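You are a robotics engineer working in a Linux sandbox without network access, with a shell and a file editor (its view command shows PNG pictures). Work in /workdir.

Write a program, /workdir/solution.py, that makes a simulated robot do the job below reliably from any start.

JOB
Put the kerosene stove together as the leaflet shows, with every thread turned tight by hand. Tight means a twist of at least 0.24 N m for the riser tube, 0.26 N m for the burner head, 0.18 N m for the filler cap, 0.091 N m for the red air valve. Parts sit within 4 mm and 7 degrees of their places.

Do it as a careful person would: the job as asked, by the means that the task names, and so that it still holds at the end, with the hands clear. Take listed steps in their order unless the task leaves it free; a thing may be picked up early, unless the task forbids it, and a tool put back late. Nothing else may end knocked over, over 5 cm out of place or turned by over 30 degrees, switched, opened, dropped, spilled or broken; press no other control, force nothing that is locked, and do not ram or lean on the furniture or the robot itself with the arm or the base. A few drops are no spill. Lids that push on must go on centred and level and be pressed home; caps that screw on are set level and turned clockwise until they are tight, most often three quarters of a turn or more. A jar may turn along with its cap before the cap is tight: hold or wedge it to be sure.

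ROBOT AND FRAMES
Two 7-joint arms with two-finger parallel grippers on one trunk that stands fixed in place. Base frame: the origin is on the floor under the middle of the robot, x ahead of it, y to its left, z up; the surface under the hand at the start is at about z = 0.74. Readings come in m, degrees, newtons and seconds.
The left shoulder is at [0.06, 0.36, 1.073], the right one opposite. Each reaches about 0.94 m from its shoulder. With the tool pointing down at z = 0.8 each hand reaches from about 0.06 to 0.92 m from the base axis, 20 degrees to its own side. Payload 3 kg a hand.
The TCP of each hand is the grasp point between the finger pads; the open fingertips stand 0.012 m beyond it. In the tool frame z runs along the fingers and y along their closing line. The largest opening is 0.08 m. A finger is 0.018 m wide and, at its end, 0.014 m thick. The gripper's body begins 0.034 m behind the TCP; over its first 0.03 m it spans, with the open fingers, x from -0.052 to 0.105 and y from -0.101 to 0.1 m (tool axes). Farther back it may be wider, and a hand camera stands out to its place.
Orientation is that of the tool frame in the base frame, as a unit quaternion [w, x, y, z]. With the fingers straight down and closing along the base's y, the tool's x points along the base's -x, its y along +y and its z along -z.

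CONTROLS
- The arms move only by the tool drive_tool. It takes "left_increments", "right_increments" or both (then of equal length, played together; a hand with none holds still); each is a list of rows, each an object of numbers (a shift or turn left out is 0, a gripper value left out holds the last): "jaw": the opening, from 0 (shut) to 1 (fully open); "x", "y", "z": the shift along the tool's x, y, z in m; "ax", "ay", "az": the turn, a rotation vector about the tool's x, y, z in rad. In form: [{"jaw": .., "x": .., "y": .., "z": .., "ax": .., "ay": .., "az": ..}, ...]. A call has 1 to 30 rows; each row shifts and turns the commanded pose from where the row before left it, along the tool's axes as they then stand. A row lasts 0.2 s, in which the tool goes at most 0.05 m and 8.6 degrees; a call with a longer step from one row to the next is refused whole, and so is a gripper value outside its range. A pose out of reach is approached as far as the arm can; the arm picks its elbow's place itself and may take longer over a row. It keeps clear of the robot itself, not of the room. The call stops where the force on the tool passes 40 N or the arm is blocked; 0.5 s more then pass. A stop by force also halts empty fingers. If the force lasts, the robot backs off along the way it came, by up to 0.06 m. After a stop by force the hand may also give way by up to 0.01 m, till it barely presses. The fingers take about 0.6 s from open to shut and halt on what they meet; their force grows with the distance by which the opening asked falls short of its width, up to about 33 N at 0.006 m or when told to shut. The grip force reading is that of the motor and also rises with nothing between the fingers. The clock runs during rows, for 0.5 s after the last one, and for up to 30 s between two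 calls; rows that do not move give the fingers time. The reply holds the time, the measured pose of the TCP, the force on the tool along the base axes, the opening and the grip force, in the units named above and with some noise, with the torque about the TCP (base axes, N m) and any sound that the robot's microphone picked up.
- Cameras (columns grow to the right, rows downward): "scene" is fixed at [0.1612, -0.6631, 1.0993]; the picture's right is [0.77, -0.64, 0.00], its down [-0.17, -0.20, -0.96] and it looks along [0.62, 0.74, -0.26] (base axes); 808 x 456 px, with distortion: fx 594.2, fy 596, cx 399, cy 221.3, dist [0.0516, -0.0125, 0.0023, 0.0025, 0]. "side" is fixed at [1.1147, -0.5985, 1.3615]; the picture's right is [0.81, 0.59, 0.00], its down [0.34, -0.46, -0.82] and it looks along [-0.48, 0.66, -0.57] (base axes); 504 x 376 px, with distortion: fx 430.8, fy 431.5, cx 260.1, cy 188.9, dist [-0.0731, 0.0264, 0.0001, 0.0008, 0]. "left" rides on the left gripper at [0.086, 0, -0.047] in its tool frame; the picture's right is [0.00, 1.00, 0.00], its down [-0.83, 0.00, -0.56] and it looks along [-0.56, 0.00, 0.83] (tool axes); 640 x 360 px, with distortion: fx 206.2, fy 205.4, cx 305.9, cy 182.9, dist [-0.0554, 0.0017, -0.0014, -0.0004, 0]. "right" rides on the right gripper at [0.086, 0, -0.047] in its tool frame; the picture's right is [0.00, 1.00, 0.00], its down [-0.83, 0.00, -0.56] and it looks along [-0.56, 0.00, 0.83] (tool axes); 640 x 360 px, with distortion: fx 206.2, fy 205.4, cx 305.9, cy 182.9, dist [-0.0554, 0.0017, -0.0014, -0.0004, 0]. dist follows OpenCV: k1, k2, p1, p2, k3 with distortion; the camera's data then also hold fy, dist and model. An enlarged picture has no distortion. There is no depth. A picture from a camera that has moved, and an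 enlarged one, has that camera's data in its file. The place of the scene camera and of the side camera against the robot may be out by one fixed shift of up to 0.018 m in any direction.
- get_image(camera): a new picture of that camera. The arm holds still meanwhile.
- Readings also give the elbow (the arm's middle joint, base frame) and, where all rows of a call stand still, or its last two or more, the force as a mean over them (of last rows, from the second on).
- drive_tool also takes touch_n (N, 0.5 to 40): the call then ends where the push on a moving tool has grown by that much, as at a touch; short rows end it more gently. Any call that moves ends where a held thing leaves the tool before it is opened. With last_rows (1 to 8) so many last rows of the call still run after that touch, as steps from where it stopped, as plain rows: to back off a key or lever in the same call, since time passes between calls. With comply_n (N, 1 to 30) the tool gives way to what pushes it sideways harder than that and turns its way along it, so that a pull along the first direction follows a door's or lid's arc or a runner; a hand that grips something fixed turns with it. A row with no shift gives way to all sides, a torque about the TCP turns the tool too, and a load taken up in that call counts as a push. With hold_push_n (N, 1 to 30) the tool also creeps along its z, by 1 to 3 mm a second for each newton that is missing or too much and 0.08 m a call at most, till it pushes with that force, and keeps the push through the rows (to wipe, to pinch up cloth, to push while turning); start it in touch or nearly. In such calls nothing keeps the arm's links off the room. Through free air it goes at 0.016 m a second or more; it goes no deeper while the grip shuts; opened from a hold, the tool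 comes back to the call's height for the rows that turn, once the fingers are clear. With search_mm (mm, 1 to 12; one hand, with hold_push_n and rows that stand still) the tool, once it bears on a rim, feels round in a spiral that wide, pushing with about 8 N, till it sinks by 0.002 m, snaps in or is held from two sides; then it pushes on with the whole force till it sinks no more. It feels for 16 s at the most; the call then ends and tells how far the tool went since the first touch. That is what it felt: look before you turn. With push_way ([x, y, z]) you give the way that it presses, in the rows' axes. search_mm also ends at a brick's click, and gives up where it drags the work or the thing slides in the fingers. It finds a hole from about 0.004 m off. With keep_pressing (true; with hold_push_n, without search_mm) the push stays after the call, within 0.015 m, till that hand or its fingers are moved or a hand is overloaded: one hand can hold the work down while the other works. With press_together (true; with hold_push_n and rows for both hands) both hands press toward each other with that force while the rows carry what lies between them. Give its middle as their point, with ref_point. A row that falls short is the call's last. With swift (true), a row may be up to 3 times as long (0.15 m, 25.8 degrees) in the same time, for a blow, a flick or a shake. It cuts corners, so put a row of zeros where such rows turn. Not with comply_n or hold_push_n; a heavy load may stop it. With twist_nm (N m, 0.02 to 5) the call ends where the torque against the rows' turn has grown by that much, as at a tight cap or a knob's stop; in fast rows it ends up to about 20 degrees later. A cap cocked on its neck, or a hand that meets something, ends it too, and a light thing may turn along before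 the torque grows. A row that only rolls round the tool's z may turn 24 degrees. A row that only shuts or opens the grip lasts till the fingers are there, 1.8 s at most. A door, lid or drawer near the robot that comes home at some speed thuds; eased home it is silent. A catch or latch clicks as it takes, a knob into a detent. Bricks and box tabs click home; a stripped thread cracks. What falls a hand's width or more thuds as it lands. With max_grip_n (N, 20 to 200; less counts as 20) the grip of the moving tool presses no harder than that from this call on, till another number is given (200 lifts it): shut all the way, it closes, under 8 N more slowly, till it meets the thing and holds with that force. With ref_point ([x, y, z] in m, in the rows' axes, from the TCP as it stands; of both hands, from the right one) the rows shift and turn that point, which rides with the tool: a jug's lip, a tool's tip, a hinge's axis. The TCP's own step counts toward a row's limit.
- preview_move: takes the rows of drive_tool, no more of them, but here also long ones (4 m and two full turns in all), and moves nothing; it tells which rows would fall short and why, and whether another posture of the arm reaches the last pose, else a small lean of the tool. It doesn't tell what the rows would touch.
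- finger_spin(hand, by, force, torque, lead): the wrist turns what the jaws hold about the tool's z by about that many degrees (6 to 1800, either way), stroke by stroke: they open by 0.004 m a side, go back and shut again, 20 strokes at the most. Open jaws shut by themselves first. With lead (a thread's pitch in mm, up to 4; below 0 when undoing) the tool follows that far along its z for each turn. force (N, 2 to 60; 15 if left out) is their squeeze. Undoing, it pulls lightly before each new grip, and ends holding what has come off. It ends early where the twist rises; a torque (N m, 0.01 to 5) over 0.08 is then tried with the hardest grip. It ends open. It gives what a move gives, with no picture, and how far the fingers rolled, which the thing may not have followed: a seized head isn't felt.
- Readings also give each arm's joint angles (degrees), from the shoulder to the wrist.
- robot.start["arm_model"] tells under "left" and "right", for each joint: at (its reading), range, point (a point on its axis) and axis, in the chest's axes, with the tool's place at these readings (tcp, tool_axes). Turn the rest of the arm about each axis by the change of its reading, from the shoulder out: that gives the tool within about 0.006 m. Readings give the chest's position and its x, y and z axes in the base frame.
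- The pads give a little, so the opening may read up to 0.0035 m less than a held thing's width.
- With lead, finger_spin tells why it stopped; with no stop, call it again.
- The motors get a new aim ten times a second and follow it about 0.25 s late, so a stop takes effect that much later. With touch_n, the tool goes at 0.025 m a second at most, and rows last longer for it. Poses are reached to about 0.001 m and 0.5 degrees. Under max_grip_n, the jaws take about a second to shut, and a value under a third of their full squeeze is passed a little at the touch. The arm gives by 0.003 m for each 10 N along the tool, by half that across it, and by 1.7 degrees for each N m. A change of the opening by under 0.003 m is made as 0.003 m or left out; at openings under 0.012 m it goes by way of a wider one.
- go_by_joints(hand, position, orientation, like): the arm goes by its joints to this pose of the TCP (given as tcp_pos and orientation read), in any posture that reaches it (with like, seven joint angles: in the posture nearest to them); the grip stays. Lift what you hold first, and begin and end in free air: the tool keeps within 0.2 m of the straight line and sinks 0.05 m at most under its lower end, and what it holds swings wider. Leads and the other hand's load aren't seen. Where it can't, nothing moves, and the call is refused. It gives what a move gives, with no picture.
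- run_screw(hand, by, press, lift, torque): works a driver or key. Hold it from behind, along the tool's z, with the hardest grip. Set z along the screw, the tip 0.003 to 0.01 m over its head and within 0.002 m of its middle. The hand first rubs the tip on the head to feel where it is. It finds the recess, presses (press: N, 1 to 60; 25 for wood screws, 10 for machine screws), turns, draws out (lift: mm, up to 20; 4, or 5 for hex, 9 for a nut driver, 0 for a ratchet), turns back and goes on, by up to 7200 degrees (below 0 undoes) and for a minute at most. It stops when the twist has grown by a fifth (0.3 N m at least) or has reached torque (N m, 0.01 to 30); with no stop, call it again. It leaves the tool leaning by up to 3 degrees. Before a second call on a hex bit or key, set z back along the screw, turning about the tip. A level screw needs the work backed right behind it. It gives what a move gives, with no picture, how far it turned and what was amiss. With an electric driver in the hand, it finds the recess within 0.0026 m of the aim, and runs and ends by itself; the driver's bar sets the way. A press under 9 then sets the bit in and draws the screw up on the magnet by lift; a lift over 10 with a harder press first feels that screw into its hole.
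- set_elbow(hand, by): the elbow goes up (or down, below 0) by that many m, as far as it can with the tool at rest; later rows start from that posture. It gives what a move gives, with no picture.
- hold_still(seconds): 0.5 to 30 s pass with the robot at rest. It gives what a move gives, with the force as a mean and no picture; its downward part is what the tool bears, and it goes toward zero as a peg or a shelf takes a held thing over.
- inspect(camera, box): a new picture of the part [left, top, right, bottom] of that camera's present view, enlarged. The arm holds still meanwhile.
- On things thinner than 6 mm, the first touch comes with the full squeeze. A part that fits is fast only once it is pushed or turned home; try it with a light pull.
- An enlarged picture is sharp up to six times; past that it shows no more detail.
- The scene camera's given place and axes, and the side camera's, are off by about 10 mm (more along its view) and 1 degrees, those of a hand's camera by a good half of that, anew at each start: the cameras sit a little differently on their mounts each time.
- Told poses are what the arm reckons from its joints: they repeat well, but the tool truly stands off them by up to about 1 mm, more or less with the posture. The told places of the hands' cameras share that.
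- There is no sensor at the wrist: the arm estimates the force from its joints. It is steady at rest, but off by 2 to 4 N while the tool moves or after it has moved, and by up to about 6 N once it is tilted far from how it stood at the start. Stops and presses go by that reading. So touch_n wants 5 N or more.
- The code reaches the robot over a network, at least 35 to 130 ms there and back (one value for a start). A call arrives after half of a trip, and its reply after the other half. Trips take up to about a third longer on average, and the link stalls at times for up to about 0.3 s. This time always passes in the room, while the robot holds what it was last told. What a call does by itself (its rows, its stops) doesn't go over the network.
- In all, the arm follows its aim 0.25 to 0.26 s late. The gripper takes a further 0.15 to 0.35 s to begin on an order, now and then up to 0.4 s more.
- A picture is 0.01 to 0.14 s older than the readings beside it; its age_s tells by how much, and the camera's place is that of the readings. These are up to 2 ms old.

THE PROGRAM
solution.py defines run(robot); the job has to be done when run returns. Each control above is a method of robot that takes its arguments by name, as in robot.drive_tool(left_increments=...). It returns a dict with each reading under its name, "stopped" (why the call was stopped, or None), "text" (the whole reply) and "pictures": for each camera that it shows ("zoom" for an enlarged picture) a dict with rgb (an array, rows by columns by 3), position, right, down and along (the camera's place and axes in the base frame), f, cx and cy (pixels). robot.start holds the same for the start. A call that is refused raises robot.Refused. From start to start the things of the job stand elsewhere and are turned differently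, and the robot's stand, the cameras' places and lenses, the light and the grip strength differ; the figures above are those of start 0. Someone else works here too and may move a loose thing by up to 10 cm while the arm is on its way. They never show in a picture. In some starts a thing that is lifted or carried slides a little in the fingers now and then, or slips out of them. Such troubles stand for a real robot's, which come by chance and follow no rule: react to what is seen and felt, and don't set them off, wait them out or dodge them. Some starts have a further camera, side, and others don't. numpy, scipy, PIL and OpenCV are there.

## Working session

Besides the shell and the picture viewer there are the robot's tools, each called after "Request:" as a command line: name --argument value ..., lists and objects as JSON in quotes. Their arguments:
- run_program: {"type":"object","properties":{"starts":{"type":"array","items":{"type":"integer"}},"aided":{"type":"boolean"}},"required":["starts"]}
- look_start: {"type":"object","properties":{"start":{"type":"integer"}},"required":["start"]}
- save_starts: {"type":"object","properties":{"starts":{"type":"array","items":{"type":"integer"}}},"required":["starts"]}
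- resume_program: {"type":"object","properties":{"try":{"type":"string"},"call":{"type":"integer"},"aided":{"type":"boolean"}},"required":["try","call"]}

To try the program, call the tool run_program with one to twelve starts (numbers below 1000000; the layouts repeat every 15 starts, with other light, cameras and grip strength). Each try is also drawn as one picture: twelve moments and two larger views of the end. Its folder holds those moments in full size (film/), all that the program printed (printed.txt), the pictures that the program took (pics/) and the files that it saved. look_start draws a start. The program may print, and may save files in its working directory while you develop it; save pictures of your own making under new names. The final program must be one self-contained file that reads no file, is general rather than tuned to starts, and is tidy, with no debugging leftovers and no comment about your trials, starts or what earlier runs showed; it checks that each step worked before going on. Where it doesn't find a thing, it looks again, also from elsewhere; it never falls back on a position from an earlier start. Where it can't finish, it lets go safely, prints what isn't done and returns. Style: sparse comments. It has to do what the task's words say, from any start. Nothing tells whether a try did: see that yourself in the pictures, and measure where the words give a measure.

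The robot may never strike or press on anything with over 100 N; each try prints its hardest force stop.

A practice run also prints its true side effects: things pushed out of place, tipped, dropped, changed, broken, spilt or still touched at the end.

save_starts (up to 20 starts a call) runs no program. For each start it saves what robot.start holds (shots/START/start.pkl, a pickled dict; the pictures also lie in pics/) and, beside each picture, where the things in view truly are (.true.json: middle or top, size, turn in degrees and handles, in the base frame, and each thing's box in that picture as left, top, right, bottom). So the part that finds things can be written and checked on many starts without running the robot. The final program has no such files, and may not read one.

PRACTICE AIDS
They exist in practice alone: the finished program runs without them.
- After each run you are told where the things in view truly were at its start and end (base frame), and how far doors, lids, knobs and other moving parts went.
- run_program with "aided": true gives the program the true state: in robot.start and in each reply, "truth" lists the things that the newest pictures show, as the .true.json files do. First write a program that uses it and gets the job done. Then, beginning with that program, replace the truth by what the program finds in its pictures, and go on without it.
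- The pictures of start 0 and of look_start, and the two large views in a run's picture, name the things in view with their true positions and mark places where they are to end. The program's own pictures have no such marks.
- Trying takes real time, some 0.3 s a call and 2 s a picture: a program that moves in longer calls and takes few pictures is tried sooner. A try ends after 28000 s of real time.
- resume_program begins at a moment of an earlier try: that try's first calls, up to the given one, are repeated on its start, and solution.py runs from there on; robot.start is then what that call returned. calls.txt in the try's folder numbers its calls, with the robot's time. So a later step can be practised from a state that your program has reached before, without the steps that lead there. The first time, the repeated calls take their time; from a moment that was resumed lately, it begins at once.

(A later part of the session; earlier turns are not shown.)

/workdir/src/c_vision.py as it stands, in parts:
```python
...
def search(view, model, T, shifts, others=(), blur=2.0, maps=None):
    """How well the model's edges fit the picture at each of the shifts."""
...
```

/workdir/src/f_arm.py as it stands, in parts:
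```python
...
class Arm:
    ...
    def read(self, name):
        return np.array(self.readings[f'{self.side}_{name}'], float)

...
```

Request:
run_program --starts '[72,117,121,66,105,108,110,112,101,45,71,42]' --aided true

```text
start 72: the program ran to its end; ended at 2619 s after 1428 calls; force stops 0; side effects: none; picture: runs/040_start72/film.png
truly, at the start (base frame, m): stove tank middle [0.663, -0.158, 0.798], turned 96.0 degrees; fuel strainer middle [0.711, -0.029, 0.751], turned -63.0 degrees; pump plunger middle [0.805, -0.156, 0.772], turned -23.0 degrees; copper spirit cup middle [0.587, -0.339, 0.746], turned 98.0 degrees; inner flame cap middle [0.878, -0.097, 0.747], turned 131.0 degrees; outer flame cap middle [0.687, -0.404, 0.753], turned 26.0 degrees; wind guard middle [0.697, -0.56, 0.757], turned -79.0 degrees; stove leg middle [0.819, -0.293, 0.828], turned -90.0 degrees; stove leg middle [0.819, -0.338, 0.828], turned -90.0 degrees; stove leg middle [0.819, -0.383, 0.828], turned -90.0 degrees; pan ring middle [0.697, 0.257, 0.747], turned 79.0 degrees; filler cap middle [0.617, 0.063, 0.756], turned -1.0 degrees; red air valve middle [0.826, 0.122, 0.746], turned 100.0 degrees; riser tube middle [0.663, -0.323, 0.753], turned 152.0 degrees; burner head middle [0.956, -0.391, 0.77], turned -49.0 degrees
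truly, at the end (base frame, m): stove tank middle [0.664, -0.159, 0.798], turned 96.0 degrees; fuel strainer middle [0.686, -0.204, 0.837], turned 11.0 degrees; pump plunger middle [0.705, -0.479, 0.772], turned 67.0 degrees; copper spirit cup middle [0.587, -0.339, 0.746], turned 98.0 degrees; inner flame cap middle [0.615, 0.136, 0.747], turned -154.0 degrees; outer flame cap middle [0.687, -0.404, 0.753], turned 26.0 degrees; wind guard middle [0.697, -0.56, 0.757], turned -79.0 degrees; stove leg middle [0.818, -0.29, 0.828], turned -94.0 degrees; stove leg middle [0.817, -0.335, 0.828], turned -93.0 degrees; stove leg middle [0.817, -0.38, 0.828], turned -93.0 degrees; pan ring middle [0.697, 0.257, 0.747], turned 79.0 degrees; filler cap middle [0.687, -0.204, 0.845], turned 90.0 degrees; red air valve middle [0.906, 0.151, 0.746], turned 130.0 degrees; riser tube middle [0.663, -0.323, 0.753], turned 152.0 degrees; burner head middle [0.721, 0.074, 0.77], turned -64.0 degrees
Mishap: the grip on the air valve failed.
Mishap: something on the table has moved.
Mishap: the air valve cannot be reached.
Mishap: the air valve cannot be reached.
Mishap: the air valve cannot be reached.
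Mishap: the air valve cannot be reached.
Mishap: the air valve cannot be reached.
Mishap: the air valve cannot be reached.
Mishap: the air valve cannot be brought to its seat.
Mishap: the air valve cannot be reached.
Mishap: the air valve cannot be reached.
Mishap: the air valve cannot be reached.
Mishap: the air valve cannot be reached.
Mishap: the air valve cannot be reached.
Mishap: the air valve cannot be reached.
Mishap: the air valve cannot be brought to its seat.
Mishap: the air valve cannot be reached.
Mishap: the air valve cannot be reached.
Mishap: the air valve cannot be reached.
Mishap: the air valve cannot be reached.
Mishap: the air valve cannot be reached.
Mishap: the air valve cannot be reached.
Mishap: the air valve cannot be brought to its seat.
Mishap: the air valve cannot be reached.
Mishap: the air valve cannot be reached.
Mishap: the air valve cannot be reached.
Mishap: the air valve cannot be reached.
Mishap: the air valve cannot be reached.
Mishap: the air valve cannot be reached.
Mishap: the air valve cannot be brought to its seat.
Mishap: the air valve cannot be reached.
Mishap: the air valve cannot be reached.
Mishap: the air valve cannot be reached.
Mishap: the air valve cannot be reached.
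Mishap: the air valve cannot be reached.
Mishap: the air valve cannot be reached.
Mishap: the air valve cannot be brought to its seat.
Mishap: the air valve cannot be reached.
Mishap: the air valve cannot be reached.
Mishap: the air valve cannot be reached.
Mishap: the air valve cannot be reached.
Mishap: the air valve cannot be reached.
Mishap: the air valve cannot be reached.
Mishap: the air valve cannot be brought to its seat.
Mishap: the air valve cannot be reached.
Mishap: the air valve cannot be reached.
Mishap: the air valve cannot be reached.
Mishap: the air valve cannot be reached.
Mishap: the air valve cannot be reached.
Mishap: the air valve cannot be reached.
Mishap: the air valve cannot be brought to its seat.
Not done: air valve, plunger, riser tube, spirit cup, burner head, inner flame cap, outer flame cap, wind guard, leg 1, leg 2, leg 3, pan ring.

start 117: the program ran to its end; ended at 1905 s after 1188 calls; force stops 0; side effects: none; picture: runs/040_start117/film.png
truly, at the start (base frame, m): stove tank middle [0.663, -0.158, 0.798], turned 96.0 degrees; fuel strainer middle [0.711, -0.029, 0.751], turned -63.0 degrees; pump plunger middle [0.805, -0.156, 0.772], turned -23.0 degrees; copper spirit cup middle [0.587, -0.339, 0.746], turned 98.0 degrees; inner flame cap middle [0.878, -0.097, 0.747], turned 131.0 degrees; outer flame cap middle [0.687, -0.404, 0.753], turned 26.0 degrees; wind guard middle [0.697, -0.56, 0.757], turned -79.0 degrees; stove leg middle [0.819, -0.293, 0.828], turned -90.0 degrees; stove leg middle [0.819, -0.338, 0.828], turned -90.0 degrees; stove leg middle [0.819, -0.383, 0.828], turned -90.0 degrees; pan ring middle [0.697, 0.257, 0.747], turned 79.0 degrees; filler cap middle [0.617, 0.063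, 0.756], turned -1.0 degrees; red air valve middle [0.826, 0.122, 0.746], turned 100.0 degrees; riser tube middle [0.663, -0.323, 0.753], turned 152.0 degrees; burner head middle [0.956, -0.391, 0.77], turned -49.0 degrees
truly, at the end (base frame, m): stove tank middle [0.663, -0.16, 0.798], turned 95.0 degrees; pump plunger middle [0.689, -0.085, 0.85], turned 160.0 degrees; copper spirit cup middle [0.654, -0.162, 0.86], turned 164.0 degrees; inner flame cap middle [0.654, -0.161, 0.915], turned 122.0 degrees; outer flame cap middle [0.654, -0.161, 0.915], turned 168.0 degrees; wind guard middle [0.654, -0.161, 0.907], turned 16.0 degrees; stove leg middle [0.603, -0.09, 0.868], turned 83.0 degrees; stove leg middle [0.617, -0.242, 0.868], turned 84.0 degrees; stove leg middle [0.742, -0.153, 0.868], turned 100.0 degrees; pan ring middle [0.666, -0.16, 0.947], turned 96.0 degrees; filler cap middle [0.685, -0.205, 0.845], turned 80.0 degrees; red air valve middle [0.685, -0.205, 0.861], turned 86.0 degrees; riser tube middle [0.654, -0.161, 0.849], turned 153.0 degrees; burner head middle [0.654, -0.161, 0.887], turned -157.0 degrees
Mishap: the air valve is not to be seen down on its seat.
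The stove is put together.

start 121: the program ran to its end; ended at 1783 s after 1092 calls; force stops 0; side effects: none; picture: runs/040_start121/film.png
truly, at the start (base frame, m): stove tank middle [0.673, -0.028, 0.798], turned -6.0 degrees; fuel strainer middle [0.662, 0.118, 0.751], turned 45.0 degrees; pump plunger middle [0.837, -0.446, 0.772], turned -157.0 degrees; copper spirit cup middle [0.816, -0.045, 0.746], turned -155.0 degrees; inner flame cap middle [0.586, -0.222, 0.747], turned 35.0 degrees; outer flame cap middle [0.655, -0.267, 0.753], turned 172.0 degrees; wind guard middle [0.73, -0.197, 0.757], turned 87.0 degrees; stove leg middle [0.812, -0.214, 0.828], turned -91.0 degrees; stove leg middle [0.811, -0.259, 0.828], turned -91.0 degrees; stove leg middle [0.81, -0.304, 0.828], turned -91.0 degrees; pan ring middle [0.78, 0.297, 0.747], turned -47.0 degrees; filler cap middle [0.813, 0.041, 0.756], turned 152.0 degrees; red air valve middle [0.806, 0.119, 0.746], turned -84.0 degrees; riser tube middle [0.595, -0.277, 0.753], turned -106.0 degrees; burner head middle [0.862, -0.147, 0.77], turned 82.0 degrees; parts block middle [0.81, -0.314, 0.753], turned -91.0 degrees
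truly, at the end (base frame, m): stove tank middle [0.671, -0.029, 0.798], turned -6.0 degrees; fuel strainer middle [0.623, -0.042, 0.837], turned -168.0 degrees; pump plunger middle [0.74, -0.07, 0.85], turned 131.0 degrees; copper spirit cup middle [0.673, -0.02, 0.86], turned 2.0 degrees; inner flame cap middle [0.673, -0.02, 0.915], turned 23.0 degrees; outer flame cap middle [0.673, -0.021, 0.915], turned -26.0 degrees; wind guard middle [0.672, -0.02, 0.907], turned -39.0 degrees; stove leg middle [0.752, 0.015, 0.868], turned -20.0 degrees; stove leg middle [0.601, 0.032, 0.868], turned -18.0 degrees; stove leg middle [0.662, -0.108, 0.868], turned -19.0 degrees; pan ring middle [0.663, -0.013, 0.947], turned -126.0 degrees; filler cap middle [0.623, -0.042, 0.845], turned 82.0 degrees; red air valve middle [0.623, -0.042, 0.861], turned 81.0 degrees; riser tube middle [0.672, -0.02, 0.849], turned -66.0 degrees; burner head middle [0.672, -0.02, 0.887], turned 30.0 degrees
Mishap: the outer flame cap slipped out of the fingers.
The stove is put together.

start 66: the program ran to its end; ended at 1706 s after 1067 calls; force stops 0; side effects: none; picture: runs/040_start66/film.png
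truly, at the start (base frame, m): stove tank middle [0.618, 0.041, 0.796], turned 164.0 degrees; fuel strainer middle [0.599, 0.281, 0.751], turned 13.0 degrees; pump plunger middle [0.951, -0.335, 0.772], turned -61.0 degrees; copper spirit cup middle [0.607, -0.371, 0.746], turned 113.0 degrees; inner flame cap middle [0.837, 0.069, 0.747], turned -144.0 degrees; outer flame cap middle [0.706, -0.185, 0.753], turned 36.0 degrees; wind guard middle [0.603, -0.227, 0.757], turned 114.0 degrees; stove leg middle [0.792, -0.077, 0.828], turned -68.0 degrees; stove leg middle [0.809, -0.119, 0.828], turned -68.0 degrees; stove leg middle [0.826, -0.161, 0.828], turned -68.0 degrees; pan ring middle [0.75, 0.283, 0.747], turned 86.0 degrees; filler cap middle [0.832, 0.133, 0.756], turned 59.0 degrees; red air valve middle [0.618, 0.42, 0.746], turned 97.0 degrees; riser tube middle [0.701, -0.272, 0.753], turned -52.0 degrees; burner head middle [0.841, -0.358, 0.77], turned 75.0 degrees
truly, at the end (base frame, m): stove tank middle [0.633, -0.004, 0.798], turned -160.0 degrees; fuel strainer middle [0.672, 0.028, 0.837], turned -153.0 degrees; pump plunger middle [0.554, 0.002, 0.85], turned -64.0 degrees; copper spirit cup middle [0.636, -0.013, 0.86], turned 154.0 degrees; inner flame cap middle [0.636, -0.014, 0.915], turned 71.0 degrees; outer flame cap middle [0.636, -0.014, 0.915], turned 176.0 degrees; wind guard middle [0.636, -0.013, 0.907], turned 119.0 degrees; stove leg middle [0.579, -0.08, 0.868], turned -160.0 degrees; stove leg middle [0.723, -0.029, 0.868], turned -160.0 degrees; stove leg middle [0.607, 0.07, 0.868], turned -160.0 degrees; pan ring middle [0.629, -0.023, 0.947], turned -41.0 degrees; filler cap middle [0.671, 0.028, 0.845], turned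 -58.0 degrees; red air valve middle [0.671, 0.028, 0.861], turned -28.0 degrees; riser tube middle [0.636, -0.013, 0.849], turned -85.0 degrees; burner head middle [0.636, -0.013, 0.887], turned -106.0 degrees
The stove is put together.

start 105: the program ran to its end; ended at 1850 s after 1126 calls; force stops 0; side effects: none; picture: runs/040_start105/film.png
truly, at the start (base frame, m): stove tank middle [0.661, 0.035, 0.798], turned 9.0 degrees; fuel strainer middle [0.607, 0.347, 0.751], turned -23.0 degrees; pump plunger middle [0.927, -0.201, 0.772], turned -29.0 degrees; copper spirit cup middle [0.837, -0.08, 0.746], turned -127.0 degrees; inner flame cap middle [0.748, -0.201, 0.747], turned -142.0 degrees; outer flame cap middle [0.806, 0.093, 0.753], turned 67.0 degrees; wind guard middle [0.655, -0.272, 0.757], turned 46.0 degrees; stove leg middle [0.822, -0.173, 0.828], turned -90.0 degrees; stove leg middle [0.822, -0.218, 0.828], turned -90.0 degrees; stove leg middle [0.822, -0.263, 0.828], turned -90.0 degrees; pan ring middle [0.77, 0.266, 0.747], turned 103.0 degrees; filler cap middle [0.748, 0.417, 0.756], turned -87.0 degrees; red air valve middle [0.598, 0.395, 0.746], turned 83.0 degrees; riser tube middle [0.66, -0.126, 0.753], turned 138.0 degrees; burner head middle [0.639, -0.362, 0.77], turned 11.0 degrees; parts block middle [0.822, -0.273, 0.753], turned -90.0 degrees
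truly, at the end (base frame, m): stove tank middle [0.661, 0.034, 0.798], turned 8.0 degrees; fuel strainer middle [0.618, 0.009, 0.837], turned -155.0 degrees; pump plunger middle [0.737, 0.011, 0.85], turned -23.0 degrees; copper spirit cup middle [0.659, 0.043, 0.86], turned 141.0 degrees; inner flame cap middle [0.66, 0.042, 0.915], turned -43.0 degrees; outer flame cap middle [0.66, 0.043, 0.915], turned 60.0 degrees; wind guard middle [0.659, 0.043, 0.907], turned 131.0 degrees; stove leg middle [0.729, 0.097, 0.868], turned -22.0 degrees; stove leg middle [0.577, 0.075, 0.868], turned -3.0 degrees; stove leg middle [0.672, -0.045, 0.868], turned -3.0 degrees; pan ring middle [0.662, 0.031, 0.947], turned 9.0 degrees; filler cap middle [0.617, 0.009, 0.845], turned -92.0 degrees; red air valve middle [0.617, 0.009, 0.861], turned 91.0 degrees; riser tube middle [0.659, 0.042, 0.849], turned 123.0 degrees; burner head middle [0.659, 0.042, 0.887], turned 174.0 degrees
Mishap: the burner head has turned in the fingers.
Mishap: the pan ring slipped out of the fingers.
The stove is put together.

start 108: the program ran to its end; ended at 1970 s after 1225 calls; force stops 0; side effects: gal air valve on the floor; picture: runs/040_start108/film.png
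truly, at the start (base frame, m): stove tank middle [0.812, 0.168, 0.798], turned -13.0 degrees; fuel strainer middle [0.62, 0.251, 0.751], turned -51.0 degrees; pump plunger middle [0.861, 0.006, 0.772], turned -130.0 degrees; copper spirit cup middle [0.616, -0.074, 0.746], turned -108.0 degrees; inner flame cap middle [0.819, -0.404, 0.747], turned -100.0 degrees; outer flame cap middle [0.627, 0.007, 0.753], turned 139.0 degrees; wind guard middle [0.734, -0.061, 0.757], turned -43.0 degrees; stove leg middle [0.82, -0.095, 0.828], turned -90.0 degrees; stove leg middle [0.82, -0.14, 0.828], turned -90.0 degrees; stove leg middle [0.82, -0.185, 0.828], turned -90.0 degrees; pan ring middle [0.78, 0.454, 0.747], turned 43.0 degrees; filler cap middle [0.674, 0.068, 0.756], turned 174.0 degrees; red air valve middle [0.602, 0.097, 0.746], turned 92.0 degrees; riser tube middle [0.709, -0.297, 0.753], turned -180.0 degrees; burner head middle [0.9, -0.12, 0.77], turned -82.0 degrees; parts block middle [0.82, -0.195, 0.753], turned -90.0 degrees
truly, at the end (base frame, m): stove tank middle [0.777, 0.17, 0.798], turned -47.0 degrees; fuel strainer middle [0.732, 0.192, 0.837], turned -8.0 degrees; pump plunger middle [0.861, 0.006, 0.772], turned -130.0 degrees; copper spirit cup middle [0.616, -0.074, 0.746], turned -108.0 degrees; inner flame cap middle [0.819, -0.404, 0.747], turned -100.0 degrees; outer flame cap middle [0.627, 0.007, 0.753], turned 139.0 degrees; wind guard middle [0.734, -0.061, 0.757], turned -43.0 degrees; stove leg middle [0.82, -0.095, 0.828], turned -90.0 degrees; stove leg middle [0.82, -0.14, 0.828], turned -90.0 degrees; stove leg middle [0.82, -0.185, 0.828], turned -90.0 degrees; pan ring middle [0.78, 0.454, 0.747], turned 43.0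 degrees; filler cap middle [0.732, 0.192, 0.845], turned -174.0 degrees; red air valve middle [0.312, 0.093, 0.006], turned -23.0 degrees; riser tube middle [0.709, -0.297, 0.753], turned -180.0 degrees; burner head middle [0.9, -0.12, 0.77], turned -82.0 degrees
Mishap: something on the table has moved.
Mishap: the air valve slipped out of the fingers.
Mishap: the air valve is not to be seen.
Mishap: the air valve is not to be seen.
Mishap: the air valve is not to be seen.
Mishap: the air valve is not to be seen.
Mishap: the air valve is not to be seen.
Mishap: the air valve is not to be seen.
Mishap: the air valve is not to be seen.
Mishap: the air valve is not to be seen.
Mishap: the air valve is not to be seen.
Not done: air valve, plunger, riser tube, spirit cup, burner head, inner flame cap, outer flame cap, wind guard, leg 1, leg 2, leg 3, pan ring.

start 110: the program ran to its end; ended at 1866 s after 1129 calls; force stops 0; side effects: none; picture: runs/040_start110/film.png
truly, at the start (base frame, m): stove tank middle [0.69, -0.044, 0.798], turned -2.0 degrees; fuel strainer middle [0.642, 0.355, 0.751], turned 36.0 degrees; pump plunger middle [0.706, -0.397, 0.772], turned -104.0 degrees; copper spirit cup middle [0.59, -0.198, 0.746], turned -43.0 degrees; inner flame cap middle [0.807, -0.16, 0.747], turned -90.0 degrees; outer flame cap middle [0.906, -0.117, 0.753], turned 154.0 degrees; wind guard middle [0.61, -0.391, 0.757], turned 68.0 degrees; stove leg middle [0.8, -0.238, 0.828], turned -93.0 degrees; stove leg middle [0.797, -0.283, 0.828], turned -93.0 degrees; stove leg middle [0.795, -0.327, 0.828], turned -93.0 degrees; pan ring middle [0.836, 0.348, 0.747], turned -11.0 degrees; filler cap middle [0.861, 0.035, 0.756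], turned -93.0 degrees; red air valve middle [0.567, 0.336, 0.746], turned -75.0 degrees; riser tube middle [0.715, -0.27, 0.753], turned 10.0 degrees; burner head middle [0.804, -0.481, 0.77], turned 79.0 degrees; parts block middle [0.795, -0.337, 0.753], turned -93.0 degrees
truly, at the end (base frame, m): stove tank middle [0.689, -0.045, 0.798], turned -2.0 degrees; fuel strainer middle [0.642, -0.061, 0.837], turned -26.0 degrees; pump plunger middle [0.761, -0.08, 0.85], turned 168.0 degrees; copper spirit cup middle [0.69, -0.036, 0.86], turned -132.0 degrees; outer flame cap middle [0.689, -0.037, 0.915], turned -45.0 degrees; wind guard middle [0.69, -0.036, 0.907], turned -100.0 degrees; stove leg middle [0.767, 0.006, 0.868], turned 2.0 degrees; stove leg middle [0.614, 0.01, 0.868], turned -14.0 degrees; stove leg middle [0.687, -0.124, 0.868], turned -13.0 degrees; pan ring middle [0.678, -0.029, 0.947], turned -121.0 degrees; filler cap middle [0.642, -0.062, 0.845], turned 171.0 degrees; red air valve middle [0.642, -0.062, 0.861], turned 84.0 degrees; riser tube middle [0.69, -0.036, 0.849], turned 101.0 degrees; burner head middle [0.69, -0.036, 0.887], turned 58.0 degrees
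Mishap: the filler cap slipped out of the fingers.
Mishap: the grip on the spirit cup failed.
Mishap: something on the table has moved.
The stove is put together.

start 112: the program ran to its end; ended at 1992 s after 1245 calls; force stops 0; side effects: none; picture: runs/040_start112/film.png
truly, at the start (base frame, m): stove tank middle [0.751, 0.192, 0.798], turned 175.0 degrees; fuel strainer middle [0.621, 0.173, 0.751], turned -176.0 degrees; pump plunger middle [0.694, 0.054, 0.772], turned -77.0 degrees; copper spirit cup middle [0.724, -0.234, 0.746], turned 177.0 degrees; inner flame cap middle [0.629, 0.02, 0.747], turned -93.0 degrees; outer flame cap middle [0.707, -0.029, 0.753], turned 59.0 degrees; wind guard middle [0.637, -0.188, 0.757], turned 128.0 degrees; stove leg middle [0.82, 0.005, 0.828], turned -90.0 degrees; stove leg middle [0.82, -0.04, 0.828], turned -90.0 degrees; stove leg middle [0.82, -0.085, 0.828], turned -90.0 degrees; pan ring middle [0.764, 0.432, 0.747], turned -95.0 degrees; filler cap middle [0.688, 0.597, 0.756], turned 112.0 degrees; red air valve middle [0.639, 0.486, 0.746], turned 78.0 degrees; riser tube middle [0.601, 0.245, 0.753], turned 53.0 degrees; burner head middle [0.919, -0.111, 0.77], turned 116.0 degrees; parts block middle [0.82, -0.095, 0.753], turned -90.0 degrees
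truly, at the end (base frame, m): stove tank middle [0.701, 0.101, 0.798], turned -151.0 degrees; fuel strainer middle [0.733, 0.14, 0.837], turned -116.0 degrees; pump plunger middle [0.622, 0.094, 0.85], turned 156.0 degrees; copper spirit cup middle [0.705, 0.093, 0.86], turned 108.0 degrees; inner flame cap middle [0.705, 0.094, 0.915], turned 42.0 degrees; outer flame cap middle [0.706, 0.093, 0.915], turned 15.0 degrees; wind guard middle [0.707, 0.093, 0.907], turned 143.0 degrees; stove leg middle [0.661, 0.017, 0.868], turned -107.0 degrees; stove leg middle [0.793, 0.093, 0.868], turned -27.0 degrees; stove leg middle [0.662, 0.17, 0.868], turned -75.0 degrees; pan ring middle [0.718, 0.093, 0.947], turned 90.0 degrees; filler cap middle [0.733, 0.14, 0.845], turned -59.0 degrees; red air valve middle [0.733, 0.14, 0.861], turned -38.0 degrees; riser tube middle [0.706, 0.093, 0.849], turned -106.0 degrees; burner head middle [0.706, 0.093, 0.887], turned -67.0 degrees
Mishap: the riser tube slipped out of the fingers.
Mishap: the air valve slipped out of the fingers.
The stove is put together.

start 101: the program ran to its end; ended at 1772 s after 1120 calls; force stops 0; side effects: none; picture: runs/040_start101/film.png
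truly, at the start (base frame, m): stove tank middle [0.705, -0.051, 0.798], turned -92.0 degrees; fuel strainer middle [0.668, 0.196, 0.751], turned 66.0 degrees; pump plunger middle [0.726, -0.226, 0.772], turned -87.0 degrees; copper spirit cup middle [0.671, -0.491, 0.746], turned 44.0 degrees; inner flame cap middle [0.841, -0.185, 0.747], turned 151.0 degrees; outer flame cap middle [0.928, -0.303, 0.753], turned -3.0 degrees; wind guard middle [0.641, -0.246, 0.757], turned 104.0 degrees; stove leg middle [0.821, -0.26, 0.828], turned -85.0 degrees; stove leg middle [0.825, -0.305, 0.828], turned -85.0 degrees; stove leg middle [0.829, -0.349, 0.828], turned -85.0 degrees; pan ring middle [0.793, 0.168, 0.747], turned 179.0 degrees; filler cap middle [0.755, 0.35, 0.756], turned -106.0 degrees; red air valve middle [0.645, 0.276, 0.746], turned 93.0 degrees; riser tube middle [0.572, 0.059, 0.753], turned -109.0 degrees; burner head middle [0.665, -0.348, 0.77], turned 88.0 degrees; parts block middle [0.829, -0.359, 0.753], turned -85.0 degrees
truly, at the end (base frame, m): stove tank middle [0.664, -0.008, 0.798], turned -92.0 degrees; fuel strainer middle [0.647, 0.039, 0.837], turned 18.0 degrees; pump plunger middle [0.628, -0.08, 0.85], turned 38.0 degrees; copper spirit cup middle [0.673, -0.009, 0.86], turned -84.0 degrees; inner flame cap middle [0.673, -0.009, 0.915], turned -60.0 degrees; outer flame cap middle [0.672, -0.009, 0.915], turned 144.0 degrees; wind guard middle [0.674, -0.009, 0.907], turned -108.0 degrees; stove leg middle [0.713, -0.086, 0.868], turned -61.0 degrees; stove leg middle [0.719, 0.066, 0.868], turned -47.0 degrees; stove leg middle [0.585, -0.006, 0.868], turned -48.0 degrees; pan ring middle [0.678, -0.02, 0.947], turned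 28.0 degrees; filler cap middle [0.647, 0.039, 0.845], turned 45.0 degrees; red air valve middle [0.647, 0.039, 0.861], turned -20.0 degrees; riser tube middle [0.673, -0.009, 0.849], turned -88.0 degrees; burner head middle [0.673, -0.009, 0.887], turned -129.0 degrees
Mishap: the filler cap slipped out of the fingers.
The stove is put together.

start 45: the program ran to its end; ended at 1765 s after 1120 calls; force stops 0; side effects: none; picture: runs/040_start45/film.png
truly, at the start (base frame, m): stove tank middle [0.661, 0.035, 0.798], turned 9.0 degrees; fuel strainer middle [0.607, 0.347, 0.751], turned -23.0 degrees; pump plunger middle [0.927, -0.201, 0.772], turned -29.0 degrees; copper spirit cup middle [0.837, -0.08, 0.746], turned -127.0 degrees; inner flame cap middle [0.748, -0.201, 0.747], turned -142.0 degrees; outer flame cap middle [0.806, 0.093, 0.753], turned 67.0 degrees; wind guard middle [0.655, -0.272, 0.757], turned 46.0 degrees; stove leg middle [0.822, -0.173, 0.828], turned -90.0 degrees; stove leg middle [0.822, -0.218, 0.828], turned -90.0 degrees; stove leg middle [0.822, -0.263, 0.828], turned -90.0 degrees; pan ring middle [0.77, 0.266, 0.747], turned 103.0 degrees; filler cap middle [0.748, 0.417, 0.756], turned -87.0 degrees; red air valve middle [0.598, 0.395, 0.746], turned 83.0 degrees; riser tube middle [0.66, -0.126, 0.753], turned 138.0 degrees; burner head middle [0.639, -0.362, 0.77], turned 11.0 degrees; parts block middle [0.822, -0.273, 0.753], turned -90.0 degrees
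truly, at the end (base frame, m): stove tank middle [0.661, 0.034, 0.798], turned 9.0 degrees; fuel strainer middle [0.617, 0.01, 0.837], turned 0.0 degrees; pump plunger middle [0.738, 0.013, 0.85], turned -20.0 degrees; copper spirit cup middle [0.66, 0.043, 0.86], turned -168.0 degrees; inner flame cap middle [0.66, 0.043, 0.915], turned -164.0 degrees; outer flame cap middle [0.659, 0.043, 0.915], turned -151.0 degrees; wind guard middle [0.66, 0.043, 0.907], turned 55.0 degrees; stove leg middle [0.728, 0.098, 0.868], turned -25.0 degrees; stove leg middle [0.578, 0.076, 0.868], turned -3.0 degrees; stove leg middle [0.672, -0.044, 0.868], turned -3.0 degrees; pan ring middle [0.66, 0.031, 0.947], turned 8.0 degrees; filler cap middle [0.617, 0.01, 0.845], turned -89.0 degrees; red air valve middle [0.617, 0.01, 0.861], turned 84.0 degrees; riser tube middle [0.66, 0.043, 0.849], turned 100.0 degrees; burner head middle [0.66, 0.043, 0.887], turned 6.0 degrees
The stove is put together.

start 71: the program ran to its end; ended at 1858 s after 1160 calls; force stops 0; side effects: none; picture: runs/040_start71/film.png
truly, at the start (base frame, m): stove tank middle [0.705, -0.051, 0.798], turned -92.0 degrees; fuel strainer middle [0.668, 0.197, 0.751], turned 66.0 degrees; pump plunger middle [0.726, -0.225, 0.772], turned -87.0 degrees; copper spirit cup middle [0.672, -0.491, 0.746], turned 44.0 degrees; inner flame cap middle [0.841, -0.185, 0.747], turned 151.0 degrees; outer flame cap middle [0.928, -0.303, 0.753], turned -3.0 degrees; wind guard middle [0.641, -0.245, 0.757], turned 104.0 degrees; stove leg middle [0.821, -0.259, 0.828], turned -85.0 degrees; stove leg middle [0.825, -0.304, 0.828], turned -85.0 degrees; stove leg middle [0.829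, -0.349, 0.828], turned -85.0 degrees; pan ring middle [0.792, 0.169, 0.747], turned 180.0 degrees; filler cap middle [0.755, 0.35, 0.756], turned -106.0 degrees; red air valve middle [0.645, 0.276, 0.746], turned 93.0 degrees; riser tube middle [0.572, 0.06, 0.753], turned -109.0 degrees; burner head middle [0.665, -0.347, 0.77], turned 88.0 degrees; parts block middle [0.83, -0.359, 0.753], turned -85.0 degrees
truly, at the end (base frame, m): stove tank middle [0.655, -0.019, 0.798], turned -93.0 degrees; fuel strainer middle [0.64, 0.028, 0.837], turned 168.0 degrees; pump plunger middle [0.618, -0.09, 0.85], turned 160.0 degrees; copper spirit cup middle [0.664, -0.02, 0.86], turned 48.0 degrees; inner flame cap middle [0.664, -0.019, 0.915], turned 89.0 degrees; outer flame cap middle [0.663, -0.019, 0.915], turned 17.0 degrees; wind guard middle [0.664, -0.02, 0.907], turned -19.0 degrees; stove leg middle [0.704, -0.097, 0.868], turned -75.0 degrees; stove leg middle [0.711, 0.055, 0.868], turned -47.0 degrees; stove leg middle [0.576, -0.015, 0.868], turned -48.0 degrees; pan ring middle [0.669, -0.03, 0.947], turned 27.0 degrees; filler cap middle [0.639, 0.029, 0.845], turned 146.0 degrees; red air valve middle [0.639, 0.029, 0.861], turned -20.0 degrees; riser tube middle [0.664, -0.019, 0.849], turned -112.0 degrees; burner head middle [0.664, -0.019, 0.887], turned -141.0 degrees
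Mishap: the burner head slipped out of the fingers.
Mishap: the outer flame cap slipped out of the fingers.
Mishap: the pan ring cannot be reached.
Mishap: the pan ring cannot be reached.
The stove is put together.

start 42: the program ran to its end; ended at 1900 s after 1233 calls; force stops 0; side effects: none; picture: runs/040_start42/film.png
truly, at the start (base frame, m): stove tank middle [0.663, -0.158, 0.798], turned 96.0 degrees; fuel strainer middle [0.711, -0.029, 0.751], turned -63.0 degrees; pump plunger middle [0.805, -0.156, 0.772], turned -23.0 degrees; copper spirit cup middle [0.587, -0.339, 0.746], turned 98.0 degrees; inner flame cap middle [0.878, -0.097, 0.747], turned 131.0 degrees; outer flame cap middle [0.687, -0.404, 0.753], turned 26.0 degrees; wind guard middle [0.697, -0.56, 0.757], turned -79.0 degrees; stove leg middle [0.819, -0.293, 0.828], turned -90.0 degrees; stove leg middle [0.819, -0.338, 0.828], turned -90.0 degrees; stove leg middle [0.819, -0.383, 0.828], turned -90.0 degrees; pan ring middle [0.697, 0.257, 0.747], turned 79.0 degrees; filler cap middle [0.617, 0.063, 0.756], turned -1.0 degrees; red air valve middle [0.826, 0.122, 0.746], turned 100.0 degrees; riser tube middle [0.663, -0.323, 0.753], turned 152.0 degrees; burner head middle [0.956, -0.391, 0.77], turned -49.0 degrees
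truly, at the end (base frame, m): stove tank middle [0.663, -0.159, 0.798], turned 96.0 degrees; fuel strainer middle [0.685, -0.204, 0.837], turned 1.0 degrees; pump plunger middle [0.689, -0.084, 0.85], turned 6.0 degrees; copper spirit cup middle [0.654, -0.16, 0.86], turned 95.0 degrees; inner flame cap middle [0.654, -0.16, 0.915], turned -28.0 degrees; outer flame cap middle [0.655, -0.16, 0.915], turned 108.0 degrees; wind guard middle [0.654, -0.16, 0.907], turned 17.0 degrees; stove leg middle [0.603, -0.089, 0.868], turned 81.0 degrees; stove leg middle [0.618, -0.241, 0.868], turned 97.0 degrees; stove leg middle [0.742, -0.151, 0.868], turned 93.0 degrees; pan ring middle [0.667, -0.16, 0.947], turned 95.0 degrees; filler cap middle [0.686, -0.204, 0.845], turned 77.0 degrees; red air valve middle [0.686, -0.204, 0.861], turned 124.0 degrees; riser tube middle [0.654, -0.16, 0.849], turned 179.0 degrees; burner head middle [0.654, -0.16, 0.887], turned -109.0 degrees
Mishap: the riser tube slipped out of the fingers.
The stove is put together.
```

```bash
cd /workdir
grep -v "leaflet\|traced\|CHECKPOINT\|calibrated\|explore\|rivals\|twist\| tank 0\|fitted" runs/040_start72/log.txt | awk '/take air valve/{f=1} f' | head -48 | cut -c1-220; echo; grep -c nudge runs/040_start72/log.txt; grep nudge runs/040_start72/log.txt | cut -c1-120 | awk 'NR%4==0'
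```

```text
#387 630s/882 take air valve left 4.45 pitch -100 [0. 10.15 12.94] lean 10 10 goal [776.08 368.2 745.78] 90 
#400 662s/905 measure air valve 0.61 0.96 [-1.79 -0.25 0.21] [819.51 120.84 746.74] [v38]
#403 669s/909 at grasp [-0.83 0.65 -0.15] [2.2 -0.5 2.2] 
#406 673s/912 table -0.4 [2.5 -0.2 2.7] 
#407 675s/913 gripped 0.0 27.7 22.4 [2.5 -0.2 2.5] 
#410 679s/916 MISHAP the grip on the air valve failed 
#410 679s/926 take air valve left 5.04 pitch -100 [0. 10.15 12.94] lean 9 10 goal [776.08 368.2 745.78] 90 
#416 687s/931 gone air valve [v39]
#417 687s/935 blob [908.51 151.35] 907 ('air valve', 1.7, ([908.26, 151.9 , 746.14]), 89) 
#417 687s/935 MISHAP something on the table has moved 
#424 699s/944 measure air valve 0.64 0.92 [1.29 0.13 0.09] [903.64 146.87 746.08] [v40]
#424 699s/944 nudge left [932.84 128.78 814.47] [879.81 181.82 814.47] 60 
#441 728s/965 blob [906.68 152.69] 84 ('air valve', 1.67, ([910.09, 151.76, 745.89]), 89) 
#448 744s/977 measure air valve 0.62 0.94 [-0.74 -1.75 0.13] [903.38 144.9 745.99] [v42]
#448 744s/978 nudge left [932.53 126.65 814.38] [879.5 179.69 814.38] 60 
#465 774s/998 blob [906.02 152.18] 86 ('air valve', 1.68, ([909.82, 151.67, 745.95]), 89) 
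#472 789s/1013 measure air valve 0.63 0.95 [-0.4 -0.99 0.12] [903.45 145.59 746.04] [v44]
#472 789s/1013 nudge left [932.59 127.32 814.43] [879.56 180.35 814.43] 60 
#489 819s/1031 blob [906.09 152.86] 84 ('air valve', 1.71, ([909.72, 152.11, 746.17]), 89) 
#496 834s/1049 measure air valve 0.61 0.94 [-0.25 -1.69 -0.05] [903.51 145.32 746.08] [v46]
#496 834s/1049 nudge left [932.66 127.08 814.47] [879.63 180.12 814.47] 60 
#513 865s/1068 blob [906.05 153.17] 83 ('air valve', 1.67, ([909.97, 151.65, 745.83]), 89) 
#520 880s/1081 measure air valve 0.63 0.95 [-0.62 -0.83 0.28] [903.39 145.72 746.06] [v48]
#520 880s/1082 nudge left [932.54 127.48 814.45] [879.51 180.51 814.45] 60 
#537 911s/1103 blob [905.53 153.32] 80 ('air valve', 1.66, ([910.12, 151.86, 745.86]), 89) 
#544 926s/1118 measure air valve 0.61 0.95 [-0.77 -1.29 0.14] [903.37 145.49 745.97] [v50]
#544 926s/1118 nudge left [932.51 127.21 814.36] [879.48 180.24 814.36] 60 
#553 947s/1131 MISHAP the air valve cannot be brought to its seat 
#561 956s/1138 blob [906.17 152.35] 89 ('air valve', 1.69, ([909.47, 151.54, 746.24]), 89) 
#568 972s/1152 measure air valve 0.62 0.94 [-0.15 -0.87 -0.05] [903.36 145.56 746.17] [v52]
#568 972s/1152 nudge left [932.52 127.33 814.56] [879.48 180.37 814.56] 60 
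#585 1003s/1172 blob [905.72 152.93] 88 ('air valve', 1.7, ([909.62, 151.84, 746.31]), 89) 
#592 1018s/1185 measure air valve 0.63 0.95 [-0.45 -1.06 -0.08] [903.2 145.69 746.2 ] [v54]
#592 1018s/1185 nudge left [932.34 127.42 814.59] [879.3 180.45 814.59] 60 
#609 1048s/1206 blob [906.22 152.93] 90 ('air valve', 1.68, ([909.9 , 151.91, 746.19]), 89) 
#616 1065s/1221 measure air valve 0.62 0.94 [-0.73 -1.43 0.05] [903.22 145.36 746.18] [v56]
#616 1065s/1221 nudge left [932.37 127.13 814.57] [879.34 180.16 814.57] 60 
#633 1095s/1241 blob [905.51 152.75] 90 ('air valve', 1.67, ([909.79, 151.59, 745.92]), 89) 
#640 1112s/1255 measure air valve 0.62 0.94 [-0.58 -0.98 0.17] [903.24 145.5 746.04] [v58]
#640 1112s/1256 nudge left [932.39 127.27 814.43] [879.36 180.3 814.43] 60 
#657 1143s/1277 blob [905.83 153.04] 81 ('air valve', 1.69, ([910.01, 151.64, 745.97]), 89) 
#664 1159s/1290 measure air valve 0.62 0.95 [-0.97 -1.41 -0.01] [903.08 145.12 745.91] [v60]
#664 1159s/1290 nudge left [932.23 126.87 814.3 ] [879.2 179.91 814.3 ] 60 
#681 1190s/1314 blob [905.87 153.42] 83 ('air valve', 1.67, ([909.92, 151.64, 746.03]), 89) 
#688 1206s/1330 measure air valve 0.62 0.94 [-0.44 -1.39 -0.03] [903.51 145.15 745.95] [v62]
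#688 1206s/1330 nudge left [932.66 126.9 814.34] [879.62 179.93 814.34] 60 
#697 1228s/1344 MISHAP the air valve cannot be brought to its seat 
#705 1236s/1351 blob [905.52 153.19] 85 ('air valve', 1.7, ([909.57, 152.28, 746.28]), 89) 

42
#496 834s/1049 nudge left [932.66 127.08 814.47] [879.63 180.12 814.47] 60 
#592 1018s/1185 nudge left [932.34 127.42 814.59] [879.3 180.45 814.59] 60 
#688 1206s/1330 nudge left [932.66 126.9 814.34] [879.62 179.93 814.34] 60 
#784 1393s/1467 nudge left [932.57 127.27 814.5 ] [879.54 180.3 814.5 ] 60 
#880 1577s/1590 nudge left [932.58 126.83 814.5 ] [879.55 179.86 814.5 ] 60 
#976 1759s/1721 nudge left [932.23 127. 814.27] [879.2 180.03 814.27] 60 
#1072 1943s/1848 nudge left [932.82 127.09 814.33] [879.79 180.12 814.33] 60 
#1168 2127s/1975 nudge left [932.63 127.34 814.6 ] [879.6 180.37 814.6 ] 60 
#1264 2312s/2104 nudge left [932.38 126.92 814.33] [879.35 179.95 814.33] 60 
#1360 2493s/2225 nudge left [932.69 127.09 814.37] [879.66 180.12 814.37] 60 
```

```bash
cd /workdir && grep -v "leaflet\|CHECKPOINT\|calibrated\|explore\|rivals\|twist\| tank 0\|fitted" runs/040_start108/log.txt | awk '/take air valve/{f=1} f' | head -32 | cut -c1-220
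```

```text
#261 411s/606 take air valve left 5.87 pitch 90 [0. 10.2 13.5] lean 1 90 goal [729.97 193.04 856.03] 0 
#268 419s/614 measure air valve 0.59 0.94 [-0.52 0.97 0.46] [592.4 98.1 746.14] [v28]
#271 425s/617 at grasp [-0.28 -0.11 0.81] [-1.4 0.6 0. ] 
#274 431s/621 table -0.8 [-1.4 -0.3 -0.9] 
#275 432s/625 gripped 27.1 27.7 36.1 [-1.3 -0.3 -1.1] 
#278 437s/631 STOP drive_tool stopped in row 7 (left hand): the held thing left the tool; the commanded pose is now the measured one heard: thud, thud, thud, thud 
#279 438s/632 STOP drive_tool None heard: thud, thud, thud, thud 
#279 438s/632 slipped air valve 0.0 
#279 438s/632 MISHAP the air valve slipped out of the fingers 
#295 456s/647 blob [1126.01 303.63] 1892 None 
#301 463s/653 blob [1016.7 333.56] 53 None 
#302 463s/654 blob [1013.27 -73.09] 42 None 
#313 481s/667 blob [1041.62 293.16] 470 None 
#340 517s/695 blob [1167.89 -88.8 ] 707 None 
#346 524s/702 blob [737.05 -63.39] 118 None 
#378 599s/798 blob [1168.84 -89.88] 730 None 
#385 622s/831 blob [736.11 -63.34] 107 None 
#430 811s/1135 blob [1126.24 303.76] 1957 None 
#437 836s/1170 blob [1016.94 333.56] 60 None 
#438 836s/1171 blob [1015.91 -87.12] 36 None 
#452 905s/1272 blob [1042.37 292.82] 477 None 
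#460 914s/1326 MISHAP the air valve is not to be seen 
#483 977s/1362 blob [1124.75 303.61] 1906 None 
#489 985s/1369 blob [1015.38 -84.8 ] 39 None 
#490 985s/1371 blob [1018.79 334.72] 35 None 
#501 1002s/1385 blob [1044.23 293.02] 493 None 
#528 1036s/1410 blob [1171.2 -88.19] 743 None 
#534 1043s/1417 blob [736.26 -62.1 ] 122 None 
#550 1065s/1431 MISHAP the air valve is not to be seen 
#579 1105s/1464 blob [1127.98 303.93] 1910 None 
#585 1112s/1469 blob [1014.98 -82.55] 42 None 
#586 1112s/1470 blob [1017.82 334.66] 41 None 
```

```bash
cd /workdir && cat > dev/x_slips.py <<'E'
import glob,re,numpy as np
num=lambda s:[float(x) for x in re.findall(r'-?\d+\.?\d*',s)]
rows=[]; takes={}
for f in sorted(glob.glob('/workdir/runs/0[2-4]*/log.txt')):
    run=f.split('/')[-2]
    if run[:3] in('031','030','037') or int(run[:3])<25: continue
    L=open(f).read().split('\n')
    for i,l in enumerate(L):
        m=re.search(r' slipped (.*?) ([\d.]+) *$',l)
        if not m or 'MISHAP' in l: continue
        name=m[1]; k=max(j for j in range(i) if f' take {name} ' in L[j]); tk=re.search(r'pitch (-?\d+) (\[.*?\]) lean (\d+)',L[k])
        ms=[x for x in L[k:i] if f'measure {name}' in x]; src=num(re.findall(r'\[[^\]v]*\]',ms[0])[1]) if ms else None
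        g=[x for x in L[k:i] if 'gripped' in x]; n0=int(g[-1].split()[0][1:]); n1=int(l.split()[0][1:])
        nxt=next((x for x in L[i:i+150] if re.search(rf"measure {name} 0\.[3-9]",x)),None); dst=num(re.findall(r'\[[^\]v]*\]',nxt)[1]) if nxt else None
        stop=next((re.search(r'row (\d+)',x)[1] for x in L[i-2:i] if 'row' in x),'-')
        rows.append((name,run,tk[1],tk[2],tk[3],'calls',n1-n0,'row',stop,'open',m[2],src and np.round(src[:2]),dst and np.round(dst),src and dst and round(np.hypot(src[0]-dst[0],src[1]-dst[1]))))
for r in sorted(rows,key=lambda r:r[:2]): print(*r)
E
python3 dev/x_slips.py
```

```text
air valve 029_start62 80 [0. 10.15 14.06] 11 calls 17 row 2 open 11.2 [868. 153.] [716. 288. 744.] 204
air valve 029_start72 -80 [0. 10.15 14.06] 11 calls 17 row 5 open 0.0 [779. 367.] None None
air valve 029_start74 -80 [0. 10.15 14.06] 11 calls 17 row - open 10.9 [702. 304.] None None
air valve 029_start74 -80 [0. 10.15 14.06] 11 calls 19 row - open 0.0 [702. 304.] None None
air valve 039_start121 -90 [0. 10.2 13.5] 0 calls 6 row 7 open 3.4 [818. 223.] [781. 332. 752.] 116
air valve 040_start108 90 [0. 10.2 13.5] 1 calls 4 row 7 open 0.0 [592.  98.] None None
air valve 040_start112 -90 [0. 10.2 13.5] 0 calls 4 row 4 open 0.0 [632. 487.] [691. 456. 747.] 67
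burner head 034_start72 -60 [5.77 0. 49.1 ] 60 calls 4 row 2 open 0.0 [ 955. -391.] None None
burner head 035_start101 0 [0. 0. 46.2] 0 calls 5 row 5 open 0.0 [ 668. -347.] [ 631. -334.  788.] 39
burner head 035_start101 0 [0. 0. 46.2] 57 calls 4 row 5 open 0.0 [ 652. -443.] [ 661. -577.  788.] 135
burner head 040_start105 0 [0. 0. 46.2] 0 calls 3 row 5 open 11.5 [ 641. -363.] [ 705. -375.  740.] 65
burner head 040_start71 0 [0. 0. 46.2] 0 calls 3 row 8 open 0.0 [ 663. -347.] [ 668. -349.  747.] 5
filler cap 034_start46 0 [0. 0. 17.2] 0 calls 4 row 4 open 0.0 [630. 194.] [685. 173. 769.] 60
filler cap 034_start99 0 [0. 0. 17.2] 1 calls 5 row 5 open 0.0 [843. 225.] [805. 293. 769.] 78
filler cap 035_start110 -30 [1.6 0. 18.27] 29 calls 6 row 14 open 0.0 [860.  34.] [831. 210. 757.] 179
filler cap 035_start110 -90 [3.2 0. 14. ] 1 calls 4 row 5 open 0.0 [831. 210.] [712. 264. 757.] 130
filler cap 040_start101 0 [0. 0. 17.2] 0 calls 4 row 4 open 0.0 [753. 352.] [886. 409. 757.] 145
filler cap 040_start110 -30 [1.6 0. 18.27] 30 calls 4 row 19 open 0.0 [860.  34.] [851.  95. 740.] 61
inner flame cap 029_start72 30 [-1.6 0. 19.87] 30 calls 4 row - open 0.0 [877. -98.] [848. -51. 741.] 56
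leg 1 029_start71 0 [0. 0. 140.7] 0 calls 4 row - open 0.0 [ 818. -258.] [ 830. -346.  746.] 88
leg 2 035_start108 110 [-11.61 0. 22.91] 21 calls 4 row 3 open 0.0 [692. 319.] [583. 376. 744.] 123
outer flame cap 032_start93 0 [0. 0. 20.1] 0 calls 3 row 7 open 0.0 [628.   8.] [640.   9. 740.] 11
outer flame cap 035_start108 0 [0. 0. 20.1] 0 calls 3 row 6 open 0.0 [626.   8.] [627.   8. 740.] 1
outer flame cap 035_start112 0 [0. 0. 20.1] 0 calls 4 row 6 open 0.0 [708. -29.] [767. -29. 768.] 59
outer flame cap 040_start121 0 [0. 0. 20.1] 0 calls 4 row 6 open 0.0 [ 655. -268.] [ 675. -364.  761.] 98
outer flame cap 040_start71 -40 [2.06 0. 17.85] 40 calls 5 row 16 open 0.0 [ 926. -303.] [ 821. -258.  740.] 114
pan ring 025_start49 0 [-34.55 59.84 14.8 ] 0 calls 4 row - open 0.0 [860. 461.] [794. 211. 740.] 258
pan ring 028_start51 0 [69.1 -0. 16.3] 1 calls 3 row - open 0.0 [734. 283.] [750. 286. 738.] 16
pan ring 028_start51 0 [69.1 -0. 16.3] 1 calls 4 row - open 0.0 [750. 286.] None None
pan ring 029_start61 0 [34.55 59.84 14.8 ] 0 calls 2 row 5 open 0.0 [787. 305.] [786. 305. 740.] 2
pan ring 029_start66 0 [69.1 -0. 14.8] 0 calls 9 row - open 0.0 [738. 284.] None None
pan ring 034_start74 0 [0. 57.3 14.8] 0 calls 4 row 7 open 0.0 [847. 412.] [847. 413. 741.] 0
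pan ring 040_start105 0 [0. 57.3 14.8] 0 calls 4 row 6 open 0.0 [759. 265.] [768. 264. 740.] 9
riser tube 025_start49 -70 [6.01 0. 26.29] 20 calls 2 row 1 open 0.0 [ 645. -119.] [ 624. -139.  754.] 29
riser tube 025_start49 -60 [5.77 0. 31.3 ] 29 calls 4 row - open 0.0 [ 624. -139.] [ 687. -150.  754.] 64
riser tube 028_start61 50 [-7.45 0. 21.26] 40 calls 5 row - open 0.0 [ 599. -257.] [723. -92. 753.] 206
riser tube 028_start61 80 [-6.15 0. 19.76] 10 calls 2 row 4 open 0.0 [723. -92.] [725. -90. 752.] 3
riser tube 028_start61 70 [-6.01 0. 20.29] 20 calls 3 row - open 0.0 [725. -90.] [798. -68. 752.] 75
riser tube 028_start61 90 [-3.2 0. 17.7] 0 calls 5 row - open 0.0 [798. -68.] None None
riser tube 029_start60 50 [-5.45 0. 19.76] 40 calls 3 row - open 0.0 [ 649. -182.] [ 653. -181.  752.] 4
riser tube 035_start108 40 [-5.06 0. 32.15] 50 calls 4 row 6 open 0.0 [ 730. -296.] [ 731. -295.  753.] 2
riser tube 035_start108 40 [-5.06 0. 32.15] 50 calls 4 row 6 open 0.0 [ 731. -295.] [ 616. -333.  752.] 121
riser tube 040_start112 40 [-5.06 0. 20.15] 50 calls 7 row 13 open 0.0 [589. 229.] None None
riser tube 040_start42 40 [-5.06 0. 20.15] 49 calls 3 row 7 open 0.0 [ 630. -445.] [ 633. -444.  753.] 3
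spirit cup 029_start61 -10 [0.56 0. 18.65] 10 calls 4 row - open 0.0 [815. -44.] [822. -59. 739.] 17
spirit cup 034_start46 0 [0. 0. 14.2] 0 calls 3 row 9 open 0.0 [ 690. -435.] [ 690. -434.  741.] 1
spirit cup 034_start49 0 [0. 0. 14.2] 0 calls 3 row 5 open 0.0 [ 726. -360.] [ 726. -360.  741.] 0
strainer 035_start100 0 [0. 0. 23.7] 1 calls 4 row 3 open 0.0 [663. -57.] [707. -46. 761.] 46
strainer 035_start110 0 [0. 0. 23.7] 2 calls 5 row 3 open 0.0 [642. 354.] [656. 297. 763.] 59
strainer 035_start110 130 [-2.45 0. -1.06] 51 calls 7 row 7 open 0.0 [658. 297.] [673. 406. 749.] 109
tank 034_start99 0 [0. 0. 94.] 0 calls 5 row - open 9.299999999999999 [688. 147.] None None
wind guard 032_start93 0 [0. 0. 28.] 0 calls 5 row - open 0.0 [735. -59.] [675. -96. 740.] 70
wind guard 034_start61 -10 [0.56 0. 27.95] 10 calls 3 row 9 open 0.0 [ 729. -195.] [ 718. -200.  739.] 12
wind guard 035_start100 10 [-0.56 0. 27.95] 10 calls 4 row 4 open 0.0 [776.  -4.] [772. -30. 740.] 26
wind guard 035_start105 0 [0. 0. 28.] 0 calls 5 row 4 open 0.0 [ 657. -273.] None None
```

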